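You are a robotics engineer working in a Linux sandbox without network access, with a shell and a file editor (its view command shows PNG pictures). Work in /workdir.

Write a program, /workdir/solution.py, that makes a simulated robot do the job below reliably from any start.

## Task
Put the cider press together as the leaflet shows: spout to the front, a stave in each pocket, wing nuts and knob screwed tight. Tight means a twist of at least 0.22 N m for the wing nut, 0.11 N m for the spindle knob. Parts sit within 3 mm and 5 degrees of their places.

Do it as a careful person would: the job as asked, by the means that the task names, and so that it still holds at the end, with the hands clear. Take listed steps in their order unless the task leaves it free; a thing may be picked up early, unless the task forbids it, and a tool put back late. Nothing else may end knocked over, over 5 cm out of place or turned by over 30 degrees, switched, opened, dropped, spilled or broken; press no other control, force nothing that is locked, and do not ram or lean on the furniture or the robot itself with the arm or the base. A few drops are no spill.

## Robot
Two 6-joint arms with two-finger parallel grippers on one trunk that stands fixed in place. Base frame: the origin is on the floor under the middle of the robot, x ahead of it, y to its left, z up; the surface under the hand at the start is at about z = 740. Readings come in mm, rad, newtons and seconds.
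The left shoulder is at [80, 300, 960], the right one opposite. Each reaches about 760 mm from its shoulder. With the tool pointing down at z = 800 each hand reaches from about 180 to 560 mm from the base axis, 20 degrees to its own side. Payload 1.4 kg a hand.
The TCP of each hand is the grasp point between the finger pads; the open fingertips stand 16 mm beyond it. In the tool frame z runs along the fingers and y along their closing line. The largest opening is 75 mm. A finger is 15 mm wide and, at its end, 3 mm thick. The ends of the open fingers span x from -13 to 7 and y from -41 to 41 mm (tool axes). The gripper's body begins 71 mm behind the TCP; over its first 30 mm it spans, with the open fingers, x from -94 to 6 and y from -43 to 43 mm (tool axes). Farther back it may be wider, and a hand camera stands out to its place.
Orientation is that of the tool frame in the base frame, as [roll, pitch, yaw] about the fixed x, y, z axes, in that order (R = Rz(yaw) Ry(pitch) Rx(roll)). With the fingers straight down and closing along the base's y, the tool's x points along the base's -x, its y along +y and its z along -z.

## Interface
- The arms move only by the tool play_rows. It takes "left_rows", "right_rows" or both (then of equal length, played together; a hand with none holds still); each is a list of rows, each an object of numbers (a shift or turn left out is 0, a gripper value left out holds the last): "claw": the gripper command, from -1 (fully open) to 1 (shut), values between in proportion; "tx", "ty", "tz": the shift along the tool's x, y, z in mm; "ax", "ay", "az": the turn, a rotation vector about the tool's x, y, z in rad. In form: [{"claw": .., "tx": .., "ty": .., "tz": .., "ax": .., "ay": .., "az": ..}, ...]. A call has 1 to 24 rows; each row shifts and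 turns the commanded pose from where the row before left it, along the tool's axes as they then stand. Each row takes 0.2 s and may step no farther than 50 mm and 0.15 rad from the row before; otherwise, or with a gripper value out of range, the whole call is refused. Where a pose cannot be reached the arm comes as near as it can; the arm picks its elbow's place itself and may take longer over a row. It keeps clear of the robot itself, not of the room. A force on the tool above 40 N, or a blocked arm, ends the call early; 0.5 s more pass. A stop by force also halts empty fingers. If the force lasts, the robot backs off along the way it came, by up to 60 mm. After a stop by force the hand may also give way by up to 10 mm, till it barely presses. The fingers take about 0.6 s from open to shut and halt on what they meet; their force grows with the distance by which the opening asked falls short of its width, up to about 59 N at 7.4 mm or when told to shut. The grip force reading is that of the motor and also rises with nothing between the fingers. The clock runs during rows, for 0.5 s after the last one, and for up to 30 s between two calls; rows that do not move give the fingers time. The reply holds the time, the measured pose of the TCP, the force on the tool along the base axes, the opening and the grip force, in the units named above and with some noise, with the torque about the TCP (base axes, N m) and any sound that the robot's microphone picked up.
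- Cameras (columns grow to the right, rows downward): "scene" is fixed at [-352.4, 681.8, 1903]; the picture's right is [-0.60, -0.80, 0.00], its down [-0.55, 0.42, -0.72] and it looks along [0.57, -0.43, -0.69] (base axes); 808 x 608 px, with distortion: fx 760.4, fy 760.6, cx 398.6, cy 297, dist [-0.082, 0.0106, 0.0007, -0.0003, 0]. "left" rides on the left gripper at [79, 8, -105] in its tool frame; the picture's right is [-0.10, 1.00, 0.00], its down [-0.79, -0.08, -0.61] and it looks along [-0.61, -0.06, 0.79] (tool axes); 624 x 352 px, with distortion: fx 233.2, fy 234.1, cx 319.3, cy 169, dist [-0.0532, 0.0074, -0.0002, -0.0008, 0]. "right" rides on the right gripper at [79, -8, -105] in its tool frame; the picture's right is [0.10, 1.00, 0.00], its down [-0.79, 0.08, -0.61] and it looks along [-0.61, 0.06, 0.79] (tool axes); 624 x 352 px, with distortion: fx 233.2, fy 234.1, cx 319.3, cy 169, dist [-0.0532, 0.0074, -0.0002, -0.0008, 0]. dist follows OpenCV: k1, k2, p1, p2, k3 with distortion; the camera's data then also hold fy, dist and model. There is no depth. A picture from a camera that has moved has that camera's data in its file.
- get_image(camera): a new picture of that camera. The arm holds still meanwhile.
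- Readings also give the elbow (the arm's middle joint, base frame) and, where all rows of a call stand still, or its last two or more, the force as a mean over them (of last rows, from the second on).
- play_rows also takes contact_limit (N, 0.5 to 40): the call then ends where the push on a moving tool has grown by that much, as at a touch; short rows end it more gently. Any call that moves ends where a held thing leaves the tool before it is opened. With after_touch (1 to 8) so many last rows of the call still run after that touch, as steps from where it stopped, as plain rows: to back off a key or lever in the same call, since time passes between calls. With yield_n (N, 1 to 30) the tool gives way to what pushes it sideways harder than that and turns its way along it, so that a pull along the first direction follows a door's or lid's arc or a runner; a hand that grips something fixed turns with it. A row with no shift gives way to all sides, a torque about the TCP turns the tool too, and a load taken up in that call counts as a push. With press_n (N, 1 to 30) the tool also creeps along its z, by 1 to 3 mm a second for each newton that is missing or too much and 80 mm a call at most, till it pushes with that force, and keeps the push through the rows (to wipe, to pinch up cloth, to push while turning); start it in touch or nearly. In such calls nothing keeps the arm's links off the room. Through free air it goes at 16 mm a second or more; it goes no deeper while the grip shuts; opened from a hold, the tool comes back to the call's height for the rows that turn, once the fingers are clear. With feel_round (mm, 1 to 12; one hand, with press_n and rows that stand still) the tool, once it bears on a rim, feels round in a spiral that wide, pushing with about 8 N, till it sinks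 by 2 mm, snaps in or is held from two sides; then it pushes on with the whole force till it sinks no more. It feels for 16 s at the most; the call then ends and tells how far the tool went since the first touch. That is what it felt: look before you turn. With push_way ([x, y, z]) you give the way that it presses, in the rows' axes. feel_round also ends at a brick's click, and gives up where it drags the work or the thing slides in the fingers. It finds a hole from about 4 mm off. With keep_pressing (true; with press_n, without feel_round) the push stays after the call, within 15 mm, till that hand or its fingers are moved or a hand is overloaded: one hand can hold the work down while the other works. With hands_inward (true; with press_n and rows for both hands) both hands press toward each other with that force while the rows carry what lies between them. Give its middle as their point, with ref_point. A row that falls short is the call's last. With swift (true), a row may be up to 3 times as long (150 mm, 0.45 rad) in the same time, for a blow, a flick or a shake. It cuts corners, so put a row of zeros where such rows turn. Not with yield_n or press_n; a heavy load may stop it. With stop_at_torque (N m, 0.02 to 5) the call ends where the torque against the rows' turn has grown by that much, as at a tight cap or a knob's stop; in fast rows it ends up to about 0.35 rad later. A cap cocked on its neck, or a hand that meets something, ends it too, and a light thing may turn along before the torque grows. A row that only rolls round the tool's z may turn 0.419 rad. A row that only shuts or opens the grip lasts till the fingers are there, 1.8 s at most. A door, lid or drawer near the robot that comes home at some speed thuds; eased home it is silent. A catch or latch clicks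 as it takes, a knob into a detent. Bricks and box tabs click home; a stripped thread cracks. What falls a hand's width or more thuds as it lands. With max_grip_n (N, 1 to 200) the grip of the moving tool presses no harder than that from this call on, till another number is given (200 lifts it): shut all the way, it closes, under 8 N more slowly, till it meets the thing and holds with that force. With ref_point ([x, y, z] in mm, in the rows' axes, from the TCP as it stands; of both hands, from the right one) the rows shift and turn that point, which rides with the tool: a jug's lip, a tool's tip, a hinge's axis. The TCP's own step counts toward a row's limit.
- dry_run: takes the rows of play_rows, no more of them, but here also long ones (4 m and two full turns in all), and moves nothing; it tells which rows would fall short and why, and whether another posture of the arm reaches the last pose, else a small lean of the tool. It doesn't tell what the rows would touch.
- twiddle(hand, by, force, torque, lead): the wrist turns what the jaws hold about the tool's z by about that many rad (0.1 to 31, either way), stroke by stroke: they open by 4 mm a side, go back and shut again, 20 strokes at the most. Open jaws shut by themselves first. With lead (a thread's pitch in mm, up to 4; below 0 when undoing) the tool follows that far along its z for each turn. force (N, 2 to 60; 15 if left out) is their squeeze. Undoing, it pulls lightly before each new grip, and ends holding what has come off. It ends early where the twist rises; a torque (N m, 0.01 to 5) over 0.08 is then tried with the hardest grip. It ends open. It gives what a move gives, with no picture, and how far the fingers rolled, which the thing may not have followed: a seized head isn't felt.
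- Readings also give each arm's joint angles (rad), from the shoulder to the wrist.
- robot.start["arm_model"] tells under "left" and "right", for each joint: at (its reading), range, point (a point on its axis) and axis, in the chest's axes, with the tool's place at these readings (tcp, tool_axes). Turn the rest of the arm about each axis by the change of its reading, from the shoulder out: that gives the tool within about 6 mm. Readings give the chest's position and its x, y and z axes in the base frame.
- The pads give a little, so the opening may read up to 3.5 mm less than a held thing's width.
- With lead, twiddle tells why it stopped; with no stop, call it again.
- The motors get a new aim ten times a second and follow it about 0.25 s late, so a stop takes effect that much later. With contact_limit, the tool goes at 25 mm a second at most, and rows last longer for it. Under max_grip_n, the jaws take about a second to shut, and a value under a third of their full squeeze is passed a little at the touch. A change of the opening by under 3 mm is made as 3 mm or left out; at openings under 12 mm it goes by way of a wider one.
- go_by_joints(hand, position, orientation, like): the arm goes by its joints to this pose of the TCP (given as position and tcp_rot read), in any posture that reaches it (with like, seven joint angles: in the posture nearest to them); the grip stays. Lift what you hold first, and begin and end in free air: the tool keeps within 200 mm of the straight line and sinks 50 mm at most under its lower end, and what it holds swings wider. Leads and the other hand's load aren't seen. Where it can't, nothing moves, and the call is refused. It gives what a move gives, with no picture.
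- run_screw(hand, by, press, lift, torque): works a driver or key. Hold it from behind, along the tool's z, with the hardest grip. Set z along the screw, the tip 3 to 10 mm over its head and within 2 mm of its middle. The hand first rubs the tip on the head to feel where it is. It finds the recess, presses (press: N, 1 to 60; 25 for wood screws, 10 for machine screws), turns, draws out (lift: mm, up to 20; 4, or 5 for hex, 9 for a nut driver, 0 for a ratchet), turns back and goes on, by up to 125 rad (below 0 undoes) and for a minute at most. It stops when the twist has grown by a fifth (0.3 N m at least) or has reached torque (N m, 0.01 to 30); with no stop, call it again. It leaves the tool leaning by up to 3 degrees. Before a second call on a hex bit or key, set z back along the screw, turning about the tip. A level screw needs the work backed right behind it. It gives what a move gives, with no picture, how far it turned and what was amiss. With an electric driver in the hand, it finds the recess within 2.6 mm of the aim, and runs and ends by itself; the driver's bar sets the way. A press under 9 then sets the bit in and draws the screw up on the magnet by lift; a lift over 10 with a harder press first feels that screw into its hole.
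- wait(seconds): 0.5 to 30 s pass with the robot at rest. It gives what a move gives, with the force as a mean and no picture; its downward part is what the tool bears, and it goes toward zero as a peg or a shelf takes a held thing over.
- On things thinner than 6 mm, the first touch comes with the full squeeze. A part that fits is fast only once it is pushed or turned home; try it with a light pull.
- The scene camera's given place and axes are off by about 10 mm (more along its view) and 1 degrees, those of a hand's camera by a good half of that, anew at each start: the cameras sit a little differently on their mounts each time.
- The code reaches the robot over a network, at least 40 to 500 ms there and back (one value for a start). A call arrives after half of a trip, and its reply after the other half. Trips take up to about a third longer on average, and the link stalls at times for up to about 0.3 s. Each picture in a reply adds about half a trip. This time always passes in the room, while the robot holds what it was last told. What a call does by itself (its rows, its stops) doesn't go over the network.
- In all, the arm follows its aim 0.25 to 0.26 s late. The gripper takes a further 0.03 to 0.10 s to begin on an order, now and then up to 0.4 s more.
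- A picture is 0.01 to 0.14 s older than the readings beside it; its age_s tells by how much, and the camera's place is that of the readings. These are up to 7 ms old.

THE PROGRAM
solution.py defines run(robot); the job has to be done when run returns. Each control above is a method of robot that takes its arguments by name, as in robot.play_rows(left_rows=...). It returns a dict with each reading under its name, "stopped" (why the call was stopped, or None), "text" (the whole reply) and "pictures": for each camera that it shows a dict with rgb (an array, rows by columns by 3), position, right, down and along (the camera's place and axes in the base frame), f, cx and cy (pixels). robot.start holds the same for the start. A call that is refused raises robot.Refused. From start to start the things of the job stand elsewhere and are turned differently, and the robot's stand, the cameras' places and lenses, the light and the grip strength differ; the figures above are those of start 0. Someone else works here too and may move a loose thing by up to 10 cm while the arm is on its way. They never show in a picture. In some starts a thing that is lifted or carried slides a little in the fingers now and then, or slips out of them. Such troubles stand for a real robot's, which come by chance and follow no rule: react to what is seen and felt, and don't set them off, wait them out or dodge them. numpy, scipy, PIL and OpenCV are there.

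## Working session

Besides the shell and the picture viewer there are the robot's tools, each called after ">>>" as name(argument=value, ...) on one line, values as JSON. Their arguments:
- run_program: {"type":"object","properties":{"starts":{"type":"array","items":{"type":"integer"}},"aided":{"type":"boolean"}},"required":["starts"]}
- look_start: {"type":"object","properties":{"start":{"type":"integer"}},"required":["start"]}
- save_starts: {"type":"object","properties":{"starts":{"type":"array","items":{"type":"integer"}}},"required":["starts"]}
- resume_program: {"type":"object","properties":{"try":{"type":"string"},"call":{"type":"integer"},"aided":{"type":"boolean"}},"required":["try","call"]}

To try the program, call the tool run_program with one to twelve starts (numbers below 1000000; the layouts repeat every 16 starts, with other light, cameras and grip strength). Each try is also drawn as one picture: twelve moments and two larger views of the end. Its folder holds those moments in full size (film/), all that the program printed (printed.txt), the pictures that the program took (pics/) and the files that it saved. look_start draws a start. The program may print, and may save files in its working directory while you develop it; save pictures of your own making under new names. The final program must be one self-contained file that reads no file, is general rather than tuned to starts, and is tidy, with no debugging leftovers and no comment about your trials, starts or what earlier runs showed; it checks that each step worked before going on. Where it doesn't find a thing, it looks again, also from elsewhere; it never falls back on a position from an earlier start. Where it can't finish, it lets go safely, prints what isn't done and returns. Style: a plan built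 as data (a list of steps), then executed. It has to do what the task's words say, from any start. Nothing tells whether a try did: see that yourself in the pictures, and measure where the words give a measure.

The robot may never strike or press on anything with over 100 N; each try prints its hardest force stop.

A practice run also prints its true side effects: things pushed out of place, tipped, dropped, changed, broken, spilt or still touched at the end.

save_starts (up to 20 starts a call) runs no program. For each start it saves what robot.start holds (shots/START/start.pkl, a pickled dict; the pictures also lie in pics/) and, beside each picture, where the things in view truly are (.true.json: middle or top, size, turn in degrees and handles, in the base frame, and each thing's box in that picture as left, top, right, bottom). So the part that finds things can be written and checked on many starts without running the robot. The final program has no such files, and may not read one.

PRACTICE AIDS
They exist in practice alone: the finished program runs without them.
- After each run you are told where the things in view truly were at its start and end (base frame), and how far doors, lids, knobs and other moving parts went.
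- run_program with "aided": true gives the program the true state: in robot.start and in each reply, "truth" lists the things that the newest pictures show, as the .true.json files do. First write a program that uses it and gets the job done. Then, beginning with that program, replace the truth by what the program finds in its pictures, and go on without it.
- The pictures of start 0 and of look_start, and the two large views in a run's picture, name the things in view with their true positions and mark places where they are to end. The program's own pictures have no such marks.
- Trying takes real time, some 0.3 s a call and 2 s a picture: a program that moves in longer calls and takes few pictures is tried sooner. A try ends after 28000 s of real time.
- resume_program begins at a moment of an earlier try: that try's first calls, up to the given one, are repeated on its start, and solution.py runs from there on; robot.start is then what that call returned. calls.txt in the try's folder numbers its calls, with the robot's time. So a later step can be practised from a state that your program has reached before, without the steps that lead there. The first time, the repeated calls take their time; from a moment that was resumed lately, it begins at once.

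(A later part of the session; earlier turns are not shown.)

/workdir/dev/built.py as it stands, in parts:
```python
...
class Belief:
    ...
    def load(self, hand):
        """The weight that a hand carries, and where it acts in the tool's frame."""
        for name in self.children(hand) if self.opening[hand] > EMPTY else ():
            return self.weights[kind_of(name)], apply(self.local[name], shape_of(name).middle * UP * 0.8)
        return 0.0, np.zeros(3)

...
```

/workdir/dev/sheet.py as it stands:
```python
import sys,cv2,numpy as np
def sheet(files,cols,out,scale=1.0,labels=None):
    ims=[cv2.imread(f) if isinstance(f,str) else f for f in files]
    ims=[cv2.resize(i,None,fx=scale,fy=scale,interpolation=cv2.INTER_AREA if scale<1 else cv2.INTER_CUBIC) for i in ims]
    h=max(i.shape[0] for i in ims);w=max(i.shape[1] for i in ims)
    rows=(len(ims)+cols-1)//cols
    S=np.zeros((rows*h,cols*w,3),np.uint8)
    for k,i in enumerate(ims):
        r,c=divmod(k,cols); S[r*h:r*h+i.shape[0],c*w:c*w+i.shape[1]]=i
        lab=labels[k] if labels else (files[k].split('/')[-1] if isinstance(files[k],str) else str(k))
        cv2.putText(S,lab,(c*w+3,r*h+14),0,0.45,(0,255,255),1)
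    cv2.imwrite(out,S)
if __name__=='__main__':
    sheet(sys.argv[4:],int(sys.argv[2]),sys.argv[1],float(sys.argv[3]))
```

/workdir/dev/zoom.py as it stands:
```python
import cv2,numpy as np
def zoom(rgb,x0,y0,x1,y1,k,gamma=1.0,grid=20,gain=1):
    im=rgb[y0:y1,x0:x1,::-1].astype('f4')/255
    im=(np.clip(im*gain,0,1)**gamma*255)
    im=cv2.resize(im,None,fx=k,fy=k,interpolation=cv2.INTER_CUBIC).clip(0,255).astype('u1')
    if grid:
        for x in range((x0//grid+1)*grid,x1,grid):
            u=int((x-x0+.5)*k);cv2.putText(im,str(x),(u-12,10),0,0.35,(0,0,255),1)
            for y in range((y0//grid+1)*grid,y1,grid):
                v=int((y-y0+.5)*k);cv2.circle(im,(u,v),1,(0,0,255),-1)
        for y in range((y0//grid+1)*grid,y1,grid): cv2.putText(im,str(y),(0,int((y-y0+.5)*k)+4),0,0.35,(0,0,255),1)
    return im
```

View /workdir/view/b.png

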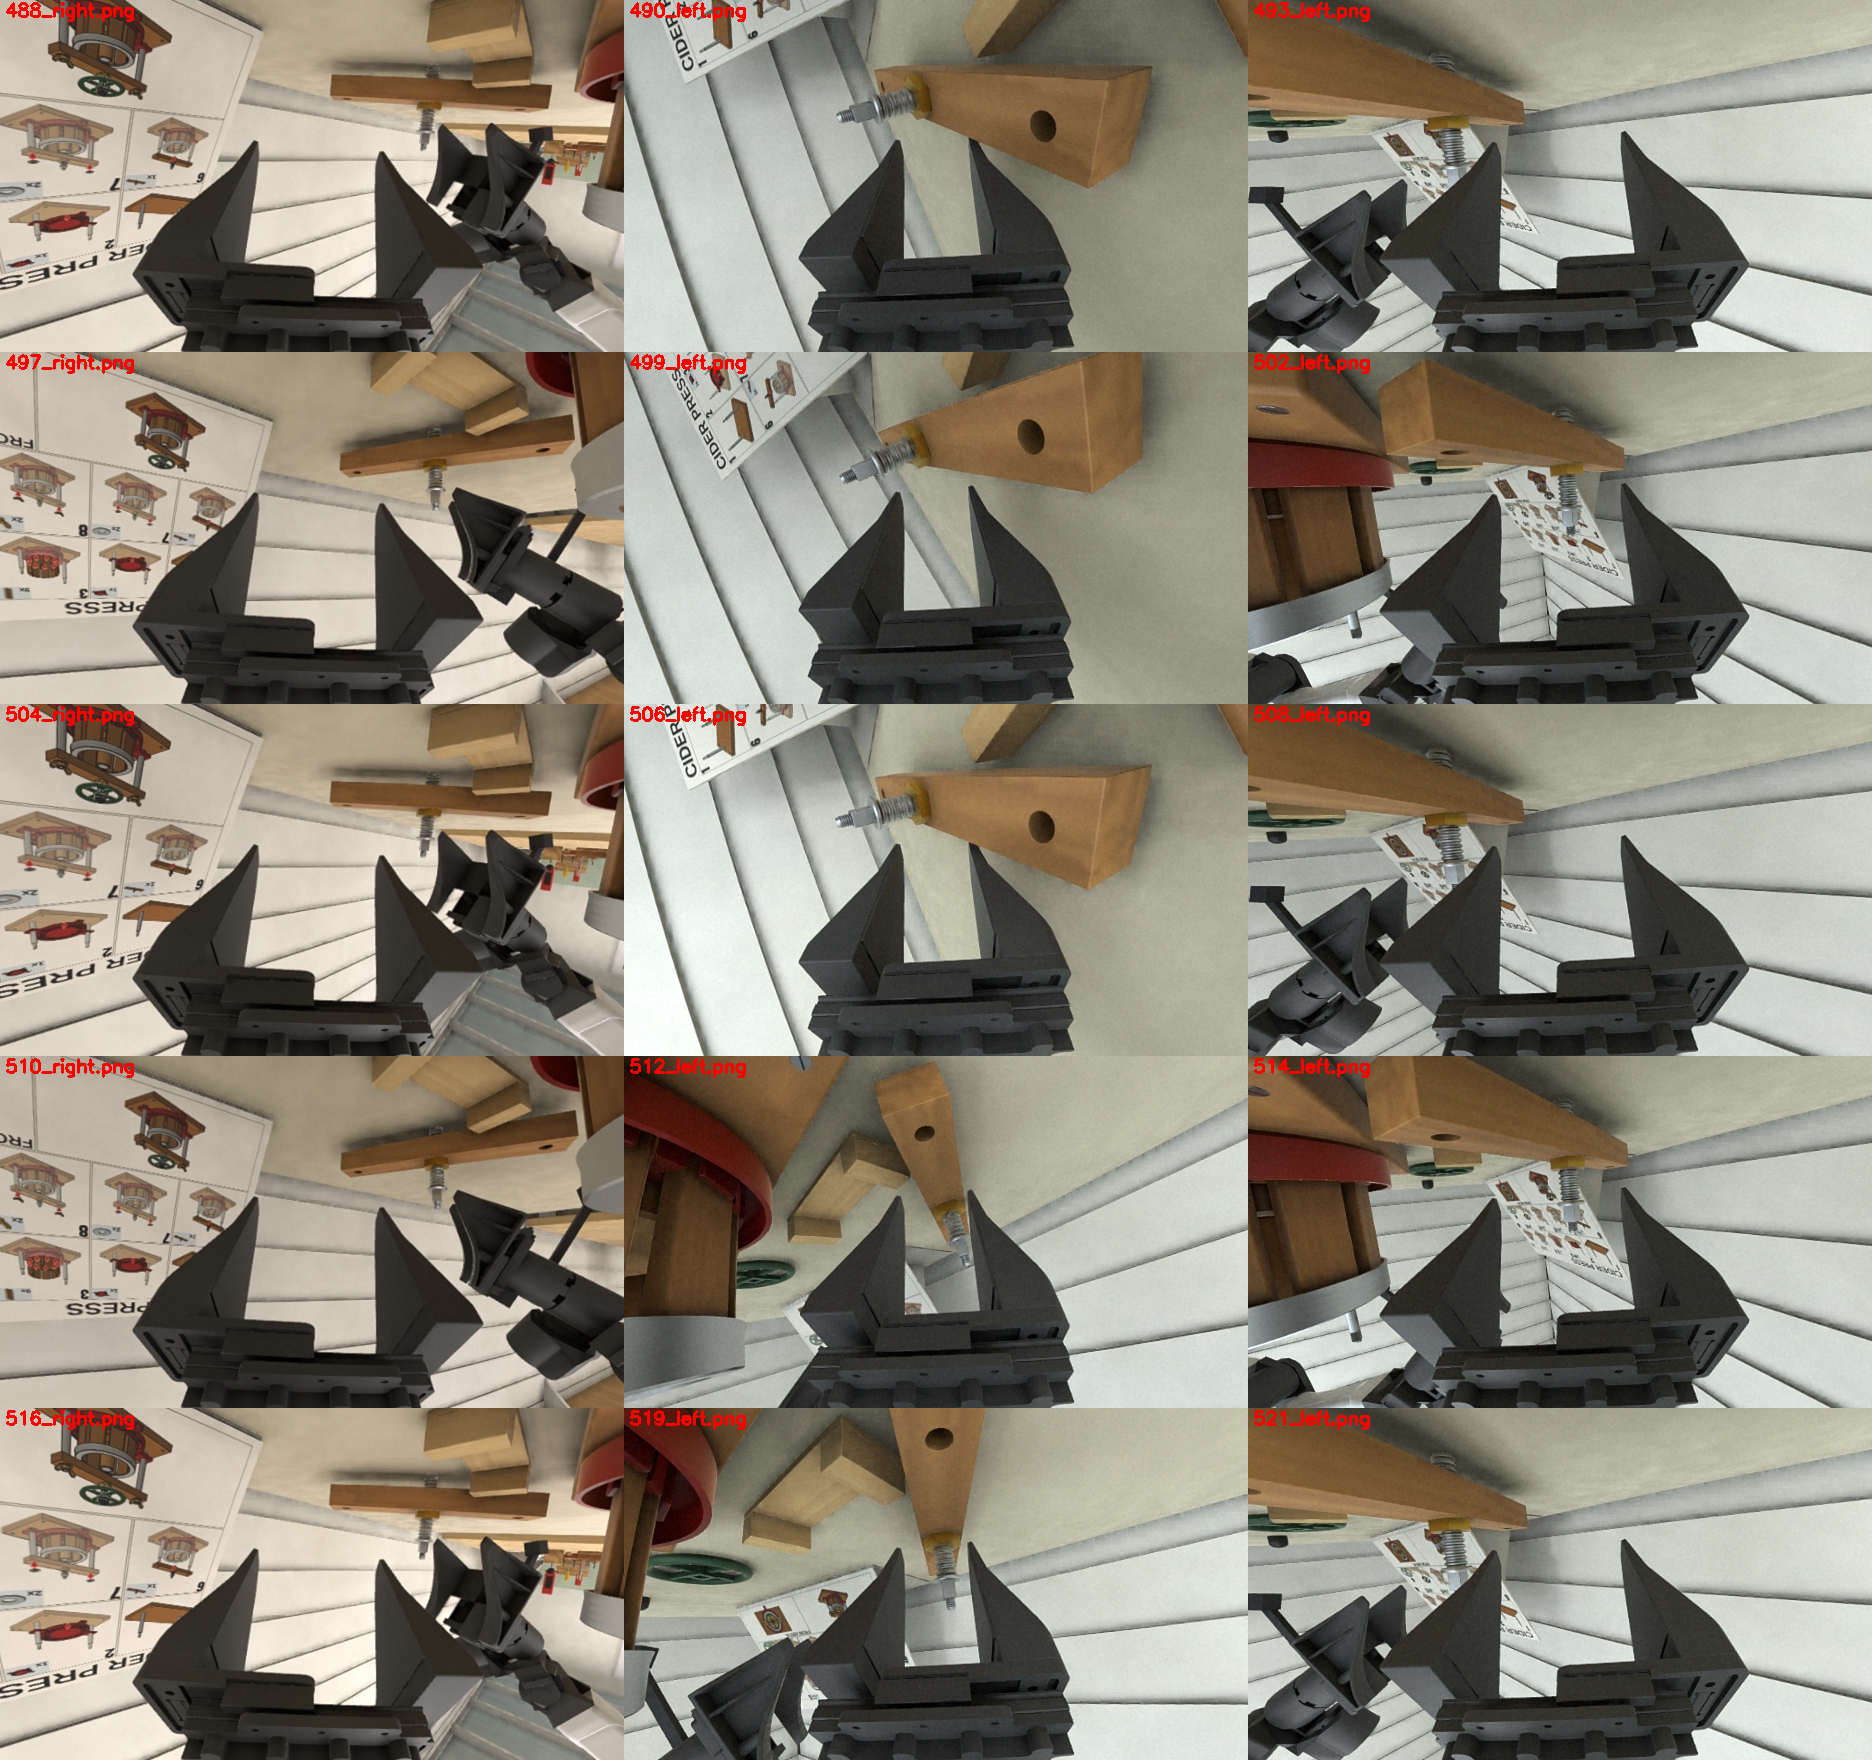

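View /workdir/runs/055_start168/film.png

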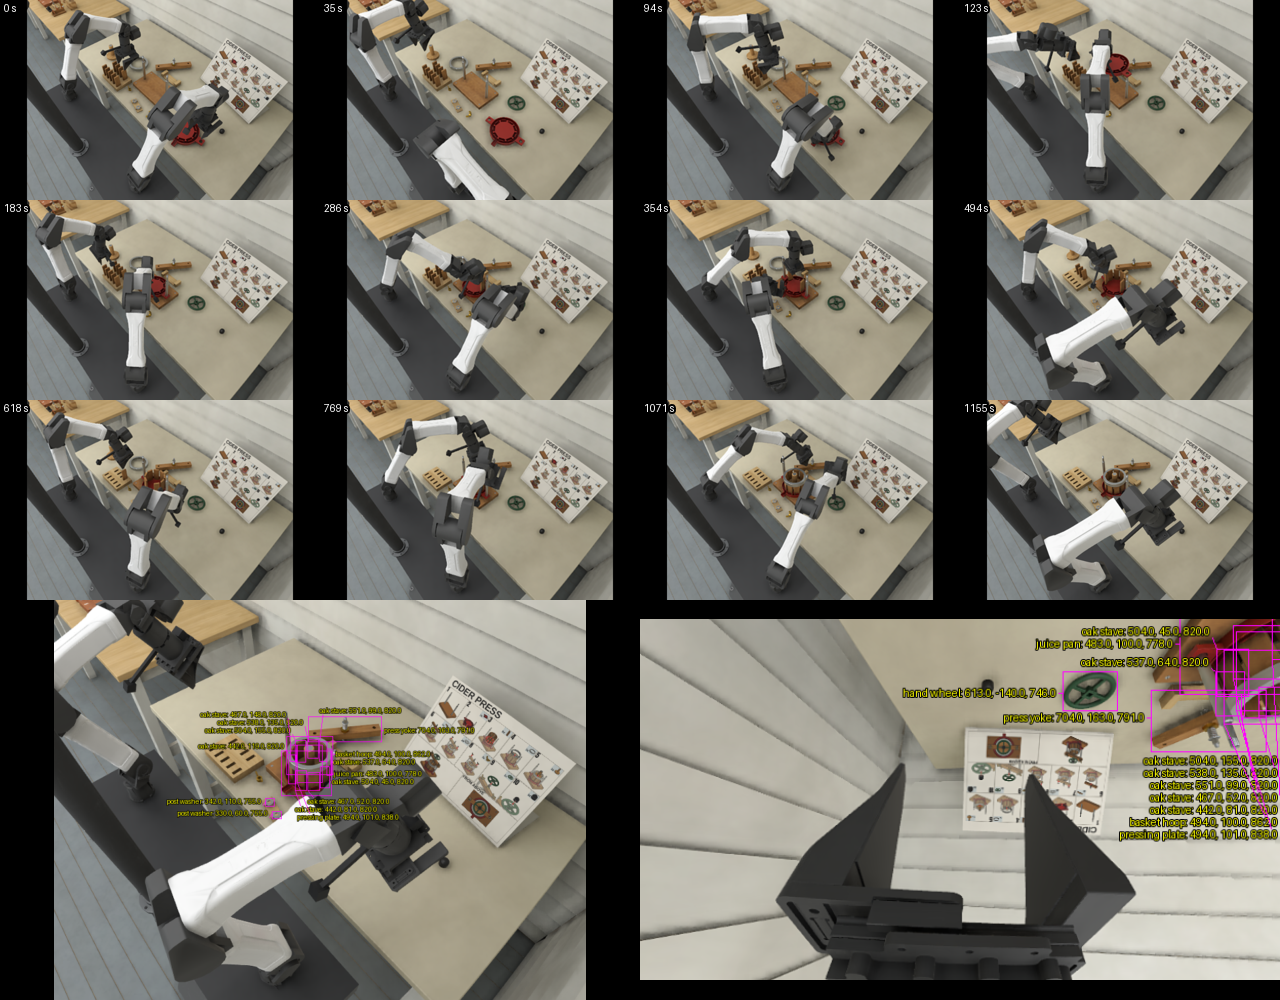

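```bash
cd /workdir && cat src/d_vision.py src/c_hand.py | head -300; sed -n 1,75p src/l_arms.py; cat dev/sol_harness.py; ls dev | tr '\n' ' '
```

```text
# ---------------------------------------------------------------- pictures and edge fitting


class Picture:
    """A picture with its lens, its colour gradients and its tints."""

    def __init__(self, data):
        self.rgb = np.asarray(data["rgb"], np.float32)
        self.focal = np.array([data["f"], data.get("fy", data["f"])])
        self.centre = np.array([data["cx"], data["cy"]])
        self.dist = np.array(data.get("dist", np.zeros(5)), float)
        self.size = np.array(self.rgb.shape[1::-1])
        smooth = cv2.GaussianBlur(self.rgb, (0, 0), 0.6)
        self.slopes = [cv2.Scharr(smooth, cv2.CV_32F, 1 - k, k) / 32 for k in (0, 1)]
        self.tints, self.table_tint, self.edge_maps = tints(smooth), None, {}

    def edges(self, level):
        """How strong an edge of each of eight directions runs near each pixel; each level is twice as blurred."""
        if level not in self.edge_maps:
            if level:
                maps = [cv2.GaussianBlur(np.float32(m), (0, 0), 0.6 * 2 ** level) for m in self.edges(level - 1)]
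            else:
                (gx, gy), total = self.slopes, np.ones((1, 3))
                xx, xy, yy = (cv2.transform(product, total) for product in (gx * gx, gx * gy, gy * gy))
                size, slant = np.minimum(np.sqrt(xx + yy), 12), np.arctan2(2 * xy, xx - yy)
                maps = [size * (np.maximum(np.cos(slant - k * PI / 4), 0) ** 2 - 0.1) for k in range(8)]
            self.edge_maps[level] = np.array(maps, np.float16)
        return self.edge_maps[level]

    def project(self, points):
        """Pixels of points in the camera's frame; those behind it land far outside."""
        flat = np.clip(points[..., :2] / np.maximum(points[..., 2:], 1e-3), -2.2, 2.2)
        x, y = flat[..., 0], flat[..., 1]
        k1, k2, p1, p2, k3 = self.dist
        r2 = x * x + y * y
        gain = 1 + r2 * (k1 + r2 * (k2 + r2 * k3))
        return np.stack([x * gain + 2 * p1 * x * y + p2 * (r2 + 2 * x * x),
                         y * gain + 2 * p2 * x * y + p1 * (r2 + 2 * y * y)], -1) * self.focal + self.centre

    def rays(self, pixels):
        lens = np.array([[self.focal[0], 0, self.centre[0]], [0, self.focal[1], self.centre[1]], [0, 0, 1]])
        flat = cv2.undistortPoints(np.array(pixels, float).reshape(-1, 1, 2), lens, self.dist)[:, 0]
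        return np.c_[flat, np.ones(len(flat))]

    def shows(self, pixels, border=3):
        return ((pixels >= border) & (pixels <= self.size - 1 - border)).all(-1)


def sample(image, pixels):
    """An image's values at pixels of any array shape; zero outside."""
    flat = pixels.reshape(-1, 2).astype(np.float32)
    grid = np.resize(flat, (len(flat) // 1024 + 1, 1024, 2))
    values = cv2.remap(image, grid, None, cv2.INTER_LINEAR)
    return values.reshape(-1, *image.shape[2:])[:len(flat)].reshape(pixels.shape[:-1] + image.shape[2:])


class Contour:
    """Points along the edges of a shape that a camera would see; pose is the shape's, in the camera's frame."""

    def __init__(self, picture, shape, pose, others=(), spacing=3.0):
        eye = inv(pose)[:3, 3]
        shown, outward = shape.outline(eye)
        ends = shape.points[shape.edges[shown]]
        seen = apply(pose, ends)
        size = np.linalg.norm(np.diff(picture.project(seen), axis=1)[:, 0], axis=1) / spacing
        count = np.clip(np.ceil(size), 1, 150).astype(int)
        edge = np.repeat(np.arange(len(shown)), count)
        part = (np.arange(len(edge)) - np.repeat(np.cumsum(count) - count, count) + 0.5) / count[edge]
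        points = ends[edge, 0] + part[:, None] * (ends[edge, 1] - ends[edge, 0])
        weight = np.minimum(size / count, 1)[edge]
        seen = apply(pose, points)
        keep = np.flatnonzero(picture.shows(picture.project(seen)) & (seen[:, 2] > 20))
        keep = keep[~shape.hides(eye, points[keep])]
        for other, other_pose in others:
            back = inv(other_pose)
            keep = keep[~other.hides(back[:3, 3], apply(back, seen[keep]))]
        self.picture, self.stuffs = picture, shape.edge_stuffs[shown[edge[keep]]]
        self.points, self.weight = points[keep], weight[keep]
        pixels = self.pixels(pose)
        along = unit(self.pixels(pose, 0.1 * unit(ends[:, 1] - ends[:, 0])[edge[keep]]) - pixels)
        self.normal = along[:, ::-1] * (1, -1)
        outward = outward[edge[keep]]
        self.rim = outward.any(1)
        self.normal[((self.pixels(pose, 0.1 * outward) - pixels) * self.normal).sum(1) < 0] *= -1

    def pixels(self, pose, offset=0.0):
        return self.picture.project(apply(pose, self.points + offset))

    def across(self, pose):
        """Where each point falls, measured across its edge."""
        return (self.pixels(pose) * self.normal).sum(1)

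    def motion(self, pose):
        """How each point's pixel moves with the shape's pose (n by 2 by 6)."""
        here = self.pixels(pose)
        by_shift = np.stack([self.pixels(pose, 0.01 * e) - here for e in np.eye(3)], 2) / 0.01
        return np.concatenate([by_shift, np.cross(self.points[:, None], by_shift)], 2)

    def slopes(self, pose):
        """The part of that motion which goes across each edge (n by 6)."""
        return (self.motion(pose) * self.normal[..., None]).sum(1)

    def strengths(self, pose, offsets):
        """How strong an edge of the right direction the picture has at each offset across each point."""
        spots = self.pixels(pose)[:, None] + offsets[:, None] * self.normal[:, None]
        along = self.normal[:, None, ::-1] * (1, -1)
        gx, gy = (sum(sample(s, spots + k * along) for k in (-1, 0, 1)) / 3 for s in self.picture.slopes)
        nx, ny = self.normal[:, 0, None, None], self.normal[:, 1, None, None]
        return np.linalg.norm(gx * nx + gy * ny, axis=2) - 0.5 * np.linalg.norm(gy * nx - gx * ny, axis=2)

    def likeness(self, pose, offsets):
        """How well the hue just inside each offset across each point suits what the shape is made of there."""
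        if self.picture.table_tint is None:
            return np.ones(offsets.shape)
        spots = self.pixels(pose)[:, None] + (offsets - 1.6 * self.rim[:, None])[..., None] * self.normal[:, None]
        hue, (own, scatter) = (sample(self.picture.tints, spots) - self.picture.table_tint)[..., :2], HUES
        own, scatter = own[self.stuffs, None], scatter[self.stuffs, None]
        part = np.clip((hue * own).sum(2) / ((own * own).sum(2) + 1e-9), 0.55, 1.3)
        return 0.2 + 0.8 * np.exp(-0.5 * ((hue - part[..., None] * own) ** 2).sum(2) / scatter ** 2)

    def candidates(self, pose, reach, most=4):
        """The clearest edges of the picture within reach of each point: their places across and their worth."""
        offsets = np.arange(-math.ceil(reach) - 0.5, math.ceil(reach) + 0.6, 0.5)
        strength = self.strengths(pose, offsets)
        before, here, after = strength[:, :-2], strength[:, 1:-1], strength[:, 2:]
        peaks = np.where((here >= before) & (here > after) & (here > 2.0), here, 0)
        rows, best = np.arange(len(peaks))[:, None], np.argsort(-peaks, 1)[:, :most]
        fine = 0.25 * (after - before) / np.maximum(2 * here - before - after, 1e-6)
        peaks, found = peaks[rows, best], offsets[1:-1][best] + np.clip(fine[rows, best], -0.3, 0.3)
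        like = self.likeness(pose, found)
        worth = np.sqrt(peaks * like ** 2 / np.maximum((peaks * like ** 2).max(1, keepdims=True), 1e-6))
        return self.across(pose)[:, None] + found, worth * np.minimum(peaks / 7, like)


class Fit:
    """A shape's pose fitted to one picture's edges, starting from a belief (pose and covariance)."""

    def __init__(self, picture, shape, prior, cov, others=(), start=None, reach=None):
        self.pose = prior if start is None else start
        self.info, self.support, self.surprise = np.zeros((6, 6)), 0.0, 0.0
        stiffness = np.linalg.inv(cov + spread(0.02, 0.01))
        for last in (False, True):
            contour = Contour(picture, shape, self.pose, others)
            self.seen = contour.weight.sum()
            if self.seen < 6:
                return
            slopes = contour.slopes(self.pose)
            doubt = np.sqrt(((slopes @ cov) * slopes).sum(1).mean())
            wide = 1.0 if last else min(max(doubt, 0.8), reach or 4.0)
            places, worth = contour.candidates(self.pose, 2.5 * wide + 1)
            weight = contour.weight / (0.35 ** 2 * (1 + self.seen / 60))
            slopes, fatter = np.c_[slopes, -1.0 * contour.rim], 0.0
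            for width in np.geomspace(wide, 0.6, 5 if last else 8):
                miss = places + fatter * contour.rim[:, None] - contour.across(self.pose)[:, None]
                like = worth * np.exp(-0.5 * (miss / width) ** 2)
                share = like / (like.sum(1, keepdims=True) + 0.15) * weight[:, None]
                info = slopes.T @ (slopes * share.sum(1)[:, None])
                pull = slopes.T @ (share * miss).sum(1)
                info[6, 6] += 1 / 0.2 ** 2
                pull[6] -= fatter / 0.2 ** 2
                total = info.copy()
                total[:6, :6] += stiffness
                pull[:6] -= stiffness @ six_of(inv(prior) @ self.pose)
                change = np.linalg.solve(total, pull)
                self.pose, fatter = self.pose @ step_of(change[:6]), fatter + change[6]
        self.info = info[:6, :6] - np.outer(info[:6, 6], info[:6, 6]) / info[6, 6]
        self.offset = six_of(inv(prior) @ self.pose)
        self.surprise = self.offset @ stiffness @ self.offset
        self.support = (worth * np.exp(-0.5 * (miss / 0.8) ** 2)).max(1) @ contour.weight / self.seen

    def score(self, par=0.25):
        """How much speaks for the fit, if edges with so much support speak neither for nor against it."""
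        return (self.support - par) * self.seen / math.sqrt(1 + self.seen / 60) - 0.25 * self.surprise


def best_fit(picture, shape, prior, cov, others=(), tries=2400, keep=4):
    """The best fit; where the belief is loose, starts are drawn from it and narrowed down from coarse to fine."""
    best = Fit(picture, shape, prior, cov, others)
    contour = Contour(picture, shape, prior, others, 5.0)
    if len(contour.points) < 4:
        return best
    values, vectors = np.linalg.eigh(cov)
    root, random = vectors * np.sqrt(np.maximum(values, 0)), np.random.default_rng(0)
    some = random.permutation(len(contour.points))[:220]
    motion, pixels, weight = contour.motion(prior)[some] @ root, contour.pixels(prior)[some], contour.weight[some]
    direction = np.rint(np.arctan2(*contour.normal[some].T[::-1]) * 8 / PI).astype(int) % 8
    values, vectors = np.linalg.eigh(np.einsum("nia,nib->ab", motion, motion) / (2 * len(some)))
    doubts = np.sqrt(np.maximum(values, 1e-6))
    if doubts[-1] < 1.0:
        return best
    draws, width = np.zeros((1, 6)), 1.3 * doubts[-1]
    while width > 0.5:
        fresh = random.normal(size=(tries, 6)) * np.minimum(width / doubts, 1.3 if len(draws) == 1 else 0.5)
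        draws = np.r_[draws, draws[np.arange(tries) % len(draws)] + fresh]
        spots = np.rint(pixels + np.tensordot(draws @ vectors.T, motion, (1, 2))).astype(int)
        columns, rows = np.clip(spots, 0, picture.size - 1).T
        level = int(np.clip(math.log2(width / 1.4), 0, 3))
        rating = weight @ (picture.edges(level)[direction[:, None], rows, columns] * picture.shows(spots).T)
        rating = rating / max(rating.max(), 1e-6) - 0.004 * (draws ** 2).sum(1)
        chosen = []
        for _ in range(min(int(6 * width) + keep, 60)):
            chosen.append(rating.argmax())
            rating[np.linalg.norm((draws - draws[chosen[-1]]) * doubts, axis=1) < max(width / 3, 1.2)] = -np.inf
        draws, width = draws[chosen], width / 2
    for draw in draws[:keep]:
        fit = Fit(picture, shape, prior, cov, others, prior @ step_of(root @ vectors @ draw), 1.5)
        best = max(best, fit, key=Fit.score)
    return best
# ---------------------------------------------------------------- the gripper

# Lines that a hand's camera sees on its own open gripper (the right one; the left one is its mirror image).
GRIPPER_LINES = (
    ((5.9, -40.6, 12.8), (6.5, -44.8, -13.3), (5.5, -61.2, -50.0), (3.8, -62.5, -67.6)),
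    ((3.9, -37.8, 15.5), (-7.9, -37.3, 12.9), (-44.6, -39.35, -28.5)),
    ((5.8, 40.6, 12.9), (6.2, 44.8, -12.6), (6.3, 62.4, -54.7), (6.15, 62.45, -62.7), (-33.8, 61.9, -63.0)),
    ((3.4, 37.85, 15.8), (-7.6, 37.3, 13.3), (-56.2, 40.4, -40.8)),
    ((6.65, -27.1, -64.7), (6.6, -6.5, -64.65)), ((3.05, -2.15, -65.0), (5.65, -2.75, -74.3)),
    ((1.2, -63.0, -69.6), (-37.2, -63.1, -69.5)), ((6.15, 62.45, -62.7), (4.0, 44.4, -61.7)),
    ((-1.1, -0.9, -71.0), (-1.0, 17.5, -71.05)), ((6.4, -23.2, -81.15), (6.35, 22.2, -81.1)),
    ((6.35, -23.2, -77.75), (7.2, 22.4, -78.25)))
FULL_OPENING = 75.0
FINGERTIP = 16.0
# Fingers that close to less than this hold nothing.
EMPTY = 0.6


def gripper_wire(hand):
    wires = [np.array(wire) * (1, -SIDE[hand], 1) for wire in GRIPPER_LINES]
    return Shape([], [pair for wire in wires for pair in zip(wire, wire[1:])])


def camera_mount(hand):
    """Where a hand's camera is meant to sit in the tool's frame."""
    along = unit(np.array([-0.609, -0.0605 * SIDE[hand], 0.791]))
    right = unit(np.cross(along, (0, 0, 1.0)))
    return frame(np.c_[right, np.cross(along, right), along], (79, 7.8 * SIDE[hand], -105))


def slab(sections, stuff):
    """A solid through level rectangles, each given as z, (x from, to), (y from, to)."""
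    points = np.array([(xs[i], ys[j], z) for z, xs, ys in sections for i, j in ((0, 0), (1, 0), (1, 1), (0, 1))], float)
    last = 4 * len(sections) - 4
    faces = [[3, 2, 1, 0], [last, last + 1, last + 2, last + 3]]
    for k, i in itertools.product(range(0, last, 4), range(4)):
        a, b = k + i, k + (i + 1) % 4
        faces += [[a, b, b + 4], [a, b + 4, a + 4]]
    return points, faces, stuff


# A finger from root to tip: z, how far back it reaches in x, and its thickness.  Its front is at x = 6.3.
FINGER = ((-70, -93, 25.5), (-53, -93, 25), (-44, -62, 21), (-13, -31, 7.5), (13, -8, 3), (16, -4, 2.5))


@functools.lru_cache(None)
def gripper_shape(opening, grow=0.0):
    """The fingers, the body and the camera, grown all round by a margin."""
    pieces = [block((-94, 7 + grow), (-44 - grow, 44 + grow), (-101, -62 + grow), "black")]
    for sign in (-1, 1):
        pieces.append(slab([(z + grow * (z > 0), (back - grow, 6.3 + grow),
                             sorted((sign * (opening / 2 - grow), sign * (opening / 2 + thick + grow))))
                            for z, back, thick in FINGER], "black"))
    solids = [box((-94, 7), (-44, 44), (-101, -62))]
    solids += [box((back, 6.3), (-opening / 2 - thick, opening / 2 + thick), (z, below[0]))
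               for (z, back, thick), below in zip(FINGER, FINGER[1:])]
    return Shape(pieces, solids=solids)


def boxes(stuff, *ranges):
    return Shape([block(*r, stuff) for r in ranges], solids=[box(*r) for r in ranges])


GRIPPER_BODY = boxes("black", ((-94, 7), (-44, 44), (-101, -62)))
# The upper arm, the forearm, the wrist and the hand's stem with its camera, by the link that carries each.
LIMBS = {1: boxes("black", ((-36, 36), (-42, 42), (-36, 300))),
         2: boxes("black", ((-92, 36), (-38, 38), (-36, 70)), ((-88, -30), (-30, 30), (70, 275))),
         3: boxes("black", ((-50, 36), (-36, 36), (-32, 106)), ((-97, -50), (-35, 35), (32, 108))),
         5: boxes("black", ((-32, 32), (-32, 32), (20, 66)), ((32, 108), (-14, 14), (44, 66)),
                  ((106, 142), (-24, 24), (40, 76)))}
# The robot's own slab, its mast and the feet of its arms.
TRUNK = boxes("black", ((-100, 172), (-447, 447), (783, 860)), ((-85, 15), (-45, 45), (860, 1500)),
              ((20, 142), (238, 362), (860, 1010)), ((20, 142), (-362, -238), (860, 1010)))


@functools.lru_cache(None)
def finger_points(opening):
    """Points on the outlines and faces of both fingers, dense toward the tips."""
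    zs, backs, thicks = np.transpose(FINGER)
    points = []
    for z in (16, 14.5, 13, 10, 7, 3, -2, -7, -13, -20, -28, -36, -44, -53, -62, -70):
        back, thick = np.interp(z, zs, backs), np.interp(z, zs, thicks)
        front = np.interp(z, (13, 16), (6.3, 4))
        for x in np.linspace(back, front, math.ceil((front - back) / (4 if z > 0 else 10)) + 1):
            points += [(x, sign * (opening / 2 + y), z) for sign in (-1, 1) for y in (0, thick)]
    return np.array(points)
# ---------------------------------------------------------------- moving the arms

# How far each joint trails its aim for friction, and how far it gives for each N m.
DEADBAND = np.array([0.05, 0.24, 0.16, 0.08, 0.08, 0.08]) * DEG
SOFTNESS = np.array([0.72, 0.72, 0.72, 5.7, 5.7, 5.7]) * DEG
COMMANDED = np.r_[JOINT_LOW[:2], STRAIGHT, JOINT_LOW[3:]] + 0.005, JOINT_HIGH - 0.005
ROW_MM, ROW_RAD, MOST_ROWS = 32.0, 0.11, 24
NO_PUSH, LEVEL = np.zeros(3), np.array([1, 1, 0.0])
# A joint that ends farther than this from its goal in free air shows that the robot's aim is not the one kept here.
TRACKING = 0.9 * DEG
HELD_BACK = 7.0


class Mishap(Exception):
    """Something went otherwise than planned; a new look and a new try may mend it."""


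class Arms:
    """The robot's controls, with the belief kept up to date."""

    def __init__(self, robot):
        self.robot, self.reply, self.belief = robot, robot.start, Belief()
        self.belief.begin(self.reply, self.reply["pictures"]["scene"])
        self.aim = {hand: tool_read(self.reply, hand) for hand in HANDS}
        self.sag, self.adrift = {hand: np.zeros(6) for hand in HANDS}, set()

    def view(self, camera):
        return View(self.belief, camera, self.robot.get_image(camera=camera)["pictures"][camera])

    def play(self, hand, aims, opening=None, claw_row=0, **options):
        """Command the tool through some poses; the answer says whether it got through them."""
        aims = [pose for a, b in zip([self.aim[hand], *aims], aims) for pose in line(a, b, 48, 0.145)]
        rows = [dict(zip(("tx", "ty", "tz", "ax", "ay", "az"), six_of(inv(a) @ b).tolist()))
                for a, b in zip([self.aim[hand], *aims], aims)]
        if opening is not None:
            rows[claw_row]["claw"] = float(np.clip(1 - 2 * opening / FULL_OPENING, -1, 1))
        for k in range(0, len(rows), MOST_ROWS):
            self.reply = self.robot.play_rows(**{hand + "_rows": rows[k:k + MOST_ROWS]}, **options)
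            self.belief.read(self.reply)
            if self.reply["stopped"] or "out of reach" in self.reply["text"]:
                self.guess_aim(hand)
                self.adrift.add(hand)
                return False
        self.aim[hand] = aims[-1]
        return True

    def guess_aim(self, hand):
        """Take the robot's aim to be the one at which the arm, with its load, would rest where it is."""
        joints, (weight, centre) = self.belief.joints[hand], self.belief.load(hand)
        self.aim[hand] = links(hand, joints + SOFTNESS * joint_torques(links(hand, joints), centre, weight * UP))[-1]

    def drive(self, hand, joints, opening=None, push=None, **options):
        """Take the joints through some readings, leading each by its friction and its load.

        A push (N, in the base's axes) is what the tool would exert if it were held at those readings.  Without one
        the way is taken to be free, and what the arm falls short tells the load's weight.
        """
        belief, frames = self.belief, links(hand, joints)
        weight, centre = belief.load(hand)
        went = np.diff(np.r_[[belief.joints[hand]], joints], axis=0)
        lead = DEADBAND * np.clip(went / (0.15 * DEG), -1, 1) + self.sag[hand]
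        lead += SOFTNESS * joint_torques(frames, centre, weight * UP + (0 if push is None else push))
        led = joints + lead
        led += np.maximum(COMMANDED[0][2] - led[:, 2:3], 0) * (0, -0.5, 1, -0.5, 0, 0)
        aims = list(links(hand, np.clip(led, *COMMANDED))[-1])
        settling = min(round(np.abs(went[-1]).max() / 0.025), 3)
        done = self.play(hand, aims + aims[-1:] * settling, opening, **options)
        self.short = joints[-1] - belief.joints[hand]
        if done and push is None:
            lost = hand in self.adrift and np.abs(self.short).max() > TRACKING
            self.adrift.discard(hand)
            if lost:
                self.sag[hand] = np.zeros(6)
                self.guess_aim(hand)
                return self.drive(hand, np.linspace(belief.joints[hand], joints[-1], 4)[1:])
import sys;sys.path.insert(0,'/workdir/dev')
from harness import *
def run(robot): whole(robot)
__pycache__ ba.py ba1.py ba2.py beliefs build.py built.py checkpoints.txt data.py dims.json ed.py err1.py err2.py err3.py fr1.py grip.pkl grip0.pkl gripfit.py gripfit2.py gripfit3.py harness.py kin0.py lg.sh lib0.py load.py mkb.py models.py near.py plot.py s10.pkl s10b.pkl sheet.py show.py showlog.py slid.py sol_harness.py solution_054.py src_v0 src_v1 src_v2 src_v3 src_v3b src_v4 src_v5 src_v6 t1.py t10.py t11.py t12.py t13.py t14.py t15.py t16.py t17.py t18.py t19.py t2.py t20.py t21.py t22.py t23.py t24.py t25.py t26.py t27.py t28.py t29.py t3.py t4.py t40.py t41.py t42.py t43.py t44.py t45.py t46.py t47.py t48.py t49.py t5.py t50.py t51.py t52.py t53.py t54.py t55.py t56.py t57.py t6.py t60.py t61.py t62.py t63.py t64.py t65.py t66.py t7.py t70.py t71.py t72.py t73.py t74.py t75.py t76.py t77.py t8.py t80.py t81.py t82.py t83.py t84.py t85.py t9.py t90.py t91.py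 t92.py t93.py thr.py top.py viz.py why.py zoom.py 
```

>>> save_starts(starts=[168])

```text
shots/168: start.pkl, pics/000_scene.true.json, pics/000_right.true.json, pics/000_left.true.json
```

```bash
cd /workdir && cat dev/harness.py dev/viz.py; python -c "
import json
for t in json.load(open('shots/168/pics/000_scene.true.json')): print(t)
" | cut -c1-220; ls runs/055_start168/pics | grep png | sort -n | head -12; grep -n "def tool_read" -A6 src/*.py
```

```text
"""Development harness: logs calls, saves checkpoints, resumes."""
import resource,sys,os,glob,pickle,time,json,traceback,functools
sys.path.insert(0,'/workdir/dev')
import built as S
from built import *
np.set_printoptions(precision=1,suppress=True,linewidth=190)
cv2.setNumThreads(1)
class Spy:
    def __init__(s,robot,n=0):
        s.robot,s.start,s.n,s.Refused=robot,robot.start,n,robot.Refused;s.f=open('log.txt','w');s.t=time.time();s.job=None;s.pic=0
    def say(s,*a): print('%d|%.0fs'%(s.n,time.time()-s.t),*a,file=s.f,flush=True)
    def __getattr__(s,name):
        def call(**k):
            r=getattr(s.robot,name)(**k);s.n+=1
            if name=='get_image':
                s.last=(k['camera'],r['pictures'][k['camera']],r.get('truth'))
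            else:
                hs=[h for h in HANDS if h+'_rows' in k or k.get('hand')==h] or HANDS
                rows=k.get(hs[0]+'_rows',[]);extra={a:(np.round(b,2).tolist() if isinstance(b,(list,float)) else b) for a,b in k.items() if 'rows' not in a}
                notes=[l for l in r['text'].split('\n') if not l.startswith(('time_s','left_','right_','chest','stops so')) and 'joints allow' not in l]
                s.say('   ',name[:4],len(rows),extra or '',*[f"{h[0]} {np.array(r[h+'_position'])} F{np.array(r[h+'_wrist_force'])} T{r[h+'_ft_torque']} w{r[h+'_grip_width']}" for h in hs],*notes)
            return r
        return call
wrap_angle=S.wrap
def wrap_all(spy):
    def wrap(cls,name,before=None,after=None):
        f=getattr(cls,name);f=getattr(f,'orig',f)
        def g(self,*a,**k):
            if before:before(self,*a,**k)
            r=f(self,*a,**k)
            if after:after(self,r,*a,**k)
            return r
        g.orig=f;setattr(cls,name,g)
    def viewed(j,v,cam):
        b=dict(j.belief.__dict__);b['cov']=b['cov'].astype('f4');v.n=spy.n
        pickle.dump(dict(cam=cam,pic={k:x for k,x in spy.last[1].items()},belief=b,truth=spy.last[2]),open(f'v{spy.n:04d}.pkl','wb'))
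    wrap(Arms,'view',after=viewed)
    def matched(v,r,name,*a,**k):
        f=v.fits[name];spy.say('      ',v.camera[0].upper(),name,'ok' if r else 'NO','sup %.2f seen %d sur %.0f'%(f.support,f.seen,getattr(f,'surprise',-1)),*((f.offset[:3],f.offset[3:]/DEG) if hasattr(f,'offset') else ()))
        if hasattr(v,'n'):pickle.dump((v.belief.shapes(v.camera).keys().__len__(),{n:p for n,(s,p) in v.belief.shapes(v.camera).items()}),open(f'p{v.n:04d}.pkl','wb'))
    wrap(View,'match',after=matched)
    wrap(Search,'settle',before=lambda q:spy.say('      settle',q.name,len(q.views),*['%.0f%s%s'%(g.merit,g.parent or '',apply(g.pose,shape_of(q.name).middle).round()) for g in sorted(q.guesses,key=lambda g:-g.merit)[:3]]))
    def offed(j,r,name,place): spy.say('     off',name,r[:3],r[3:]/DEG)
    wrap(Handler,'off',after=offed)
    def held(j,r,n,cam,*a,**k):
        o=six_of(shift(*-PAD)@j.belief.local[n]@j.grips[j.belief.parent[n]].settled@shift(*PAD));spy.say('     hold',n,cam,r,o[:3],o[3:]/DEG)
    wrap(Handler,'see_hold',after=held)
    ti=lambda T:round(math.degrees(math.acos(min(1,-T[2,2]))))
    wrap(Handler,'fetch',before=lambda j,n,h,g:spy.say('FETCH',n,h,'w',g.width,'tilt',ti(j.belief.pose(n)@g.pose),'at',j.belief.pose(n)[:3,3]))
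    wrap(Handler,'put',before=lambda j,n,p:spy.say('PUT',n,p.parent,p.pose[:3,3],'yaw %.0f'%(yaw_of(p.pose)/DEG),'tilt',ti(j.tool_for(n,p)),'drop',p.drop),after=lambda j,r,n,p:j.off(n,p))
    wrap(Fitter,'tighten',after=lambda j,r,*a:spy.say('     TIGHT',r))
    wrap(Arms,'follow',after=lambda j,r,h,*a:spy.say('     lag',j.short/DEG,'sag',j.sag[h]/DEG))
    wrap(Job,'adjust',before=lambda j,n,h,g:spy.say('ADJUST',n,h,'tilt',ti(j.belief.pose(n)@g.pose),'at',j.belief.local[n][:3,3],'strays %.2f'%strays(j.belief,n)))
    wrap(Arms,'slide',before=lambda j,h,p,pt,w:spy.say('  slide',apply(p,pt)-apply(j.belief.pose(h),pt)),after=lambda j,r,h,p,pt,w:spy.say('  slid',apply(p,pt)-apply(j.belief.pose(h),pt)))
    wrap(Job,'true_up',after=lambda j,r,n:spy.say('TRUED',n,(inv(j.belief.pose('base'))@j.belief.pose(n))[:3,3],j.belief.local[n][:3,3],'yaw %.1f'%(wrap_angle(yaw_of(j.belief.local[n]),PI/2)/DEG)))
    wrap(Scout,'travel',before=lambda j,h,*a:spy.say('  travel',h))
    wrap(Scout,'inspect',before=lambda j,n,*a,**k:spy.say('INSPECT',n))
    wrap(Scout,'find',before=lambda j,n:spy.say('FIND',n))
    wrap(Mishap,'__init__',before=lambda e,*a:spy.say('MISHAP',*a))
def save(job,spy,k,tag=''):
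    d={a:b for a,b in job.__dict__.items() if a!='robot'};d['reply']={a:b for a,b in d['reply'].items() if a!='pictures'}
    pickle.dump((spy.n,k,d),open('c%04d.pkl'%spy.n,'wb'));spy.say('CHECKPOINT',k,tag,'rss',resource.getrusage(resource.RUSAGE_SELF).ru_maxrss//1024,'cpu %.0f'%time.process_time())
    with open('/workdir/dev/checkpoints.txt','a') as f:f.write(json.dumps([os.getcwd()+'/c%04d.pkl'%spy.n,d['reply']['left_position'],d['reply']['right_position']])+'\n')
def begin(robot):
    """The job and the number of the next step; resumes where a checkpoint has the same readings."""
    spy=Spy(robot);wrap_all(spy)
    if robot.start.get('time_s',0)==0 and 'scene' in robot.start.get('pictures',{}) and 'left_position' in robot.start:
        job=Job(spy);job.survey();job.robot.wait(seconds=0.5);save(job,spy,0);return job,spy,0
    r=robot.start;here=np.r_[r['left_position'],r['right_position']]
    C=[json.loads(l) for l in open('/workdir/dev/checkpoints.txt')][::-1]
    path=min(C,key=lambda c:round(np.abs(np.r_[c[1],c[2]]-here).max()))
    n,k,d=pickle.load(open(path[0],'rb'));print('resumed',path[0],'step',k,'off %.1f'%np.abs(np.r_[path[1],path[2]]-here).max())
    job=Job.__new__(Job);job.__dict__.update(d);job.robot=spy;spy.n=n;job.reply=r;job.__dict__.setdefault('free_seats',d.get('seats'));job.__dict__.setdefault('adrift',set());job.__dict__.setdefault('started',[]);job.belief.__dict__.setdefault('weights',dict(WEIGHTS));job.belief.read(r);return job,spy,k
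def steps(robot,last=99,count=99,only=None):
    job,spy,k0=begin(robot)
    for k in only or range(k0,min(last+1,len(PLAN),k0+count)):
        t=time.time();n=spy.n
        try: job.do(PLAN[k])
        except Mishap as e: print('step',k,'MISHAP',e);break
        job.robot.wait(seconds=0.5);save(job,spy,k+1);print('step',k,PLAN[k].name,'done: call',spy.n,'(%d calls, %.0f s)'%(spy.n-n,time.time()-t))
    return job,spy
def whole(robot):
    job,spy=steps(robot);job.withdraw()
import sys;sys.path.insert(0,'/workdir/dev')
from zoom import zoom
from sheet import sheet
def overlay(pic,items,k=2,crop=None,flip=True,gamma=.8,r=6):
    x0,y0,x1,y1=crop or (0,0,*pic.size)
    im=zoom(pic.rgb,x0,y0,x1,y1,k,gamma,0,1.15)
    for px,col in items:
        for j,u in enumerate(px): cv2.circle(im,tuple(np.clip((((u-[x0,y0]+.5)*k-.5)*8).round(),-1e5,1e5).astype(int)),r,col if isinstance(col,tuple) else ((0,255,0) if col[j] else (255,0,255)),-1,cv2.LINE_AA,3)
    return np.ascontiguousarray(im[::-1,::-1]) if flip else im
def draw(shapes,pic,flip=True,k=1,crop=None,robot=False,r=5):
    it=[]
    for n,(S,P) in shapes.items():
        thing=isinstance(n,str) and kind_of(n) in SHAPES
        if thing or robot:
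            ct=Contour(pic,S,P,[v for m,v in shapes.items() if m!=n],3 if k<2.5 else 1.5);it.append((ct.pixels(P),(0,255,0) if thing else (255,128,0)))
    return overlay(pic,it,k,crop,flip,r=r)
def why(B,n,goals,rise=20,more=(),top=3):
    T=Transfers(B,n,goals,rise,more);T.places=T.places[:1]+T.goals;C=T.rough_costs(T.places);G=len(T.grips)
    print(n,'grips',G,'reach start',np.isfinite(C[0]).reshape(2,-1).sum(1),'goal',np.isfinite(C[1:]).any(0).reshape(2,-1).sum(1),'both',(np.isfinite(C[0])&np.isfinite(C[1:]).any(0)).reshape(2,-1).sum(1))
    for lab,rows in (('start',[0]),('goal',range(1,len(C)))):
        e=np.array([(r,c) for r in rows for c in np.flatnonzero(np.isfinite(C[r]))])
        if not len(e):continue
        e=e[np.random.default_rng(0).permutation(len(e))[:900]];cl=np.concatenate([T.clearances(*x.T) for x in np.array_split(e,10) if len(x)])
        tilts=sorted({round(math.degrees(math.acos(min(1,-(B.pose(T.places[r].parent)@T.places[r].pose@T.grips[c%G].pose)[2,2]))))*(1 if c<G else -1) for (r,c),x in zip(e,cl) if x>0})
        print(' ',lab,'ok',(cl>0).sum(),'of',len(cl),'tilts',tilts[:2],tilts[-2:])
        for k in np.argsort(-cl)[:top if not tilts else 1]:
            r,c=e[k];g=T.grips[c%G];room=T.rooms[c//G];poses,shut,wide=T.stations(as_array([T.places[r]]),g.pose[None]);res=[]
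            for nm,tools,o in (('shut',shut,g.width),('wide',wide,g.opening)):
                for j,tool in enumerate(tools):
                    pts,need=hand_points(o);pts=np.r_[pts,LIMBS[5].cloud(13)-WRIST_TO_TCP];need=np.r_[need,np.full(len(pts)-len(need),4)];W=apply(tool[0],pts);d=room.distances(W)-need;i=d.argmin();res.append((round(d[i],1),nm,j,pts[i].round().tolist(),(W[i]-B.pose('base')[:3,3]).round().tolist()))
            print('    %.1f'%cl[k],HANDS[c//G],'w',g.width,'toolz',shut[0][0][:3,2].round(2),'drop',T.places[r].drop,min(res))
time_s
things
000_left.png
000_right.png
000_scene.png
007_scene.png
010_left.png
013_right.png
016_left.png
019_right.png
021_left.png
024_right.png
025_scene.png
028_right.png
src/a_geom.py:158:def tool_read(reply, hand):
src/a_geom.py-159-    return frame(Rotation.from_euler("xyz", reply[hand + "_tcp_rot"]).as_matrix(), reply[hand + "_position"])
src/a_geom.py-160-
src/a_geom.py-161-
src/a_geom.py-162-def links(hand, joints):
src/a_geom.py-163-    """The frames of the six links and of the tool."""
src/a_geom.py-164-    pose, out = shift(*shoulder(hand)), []
```

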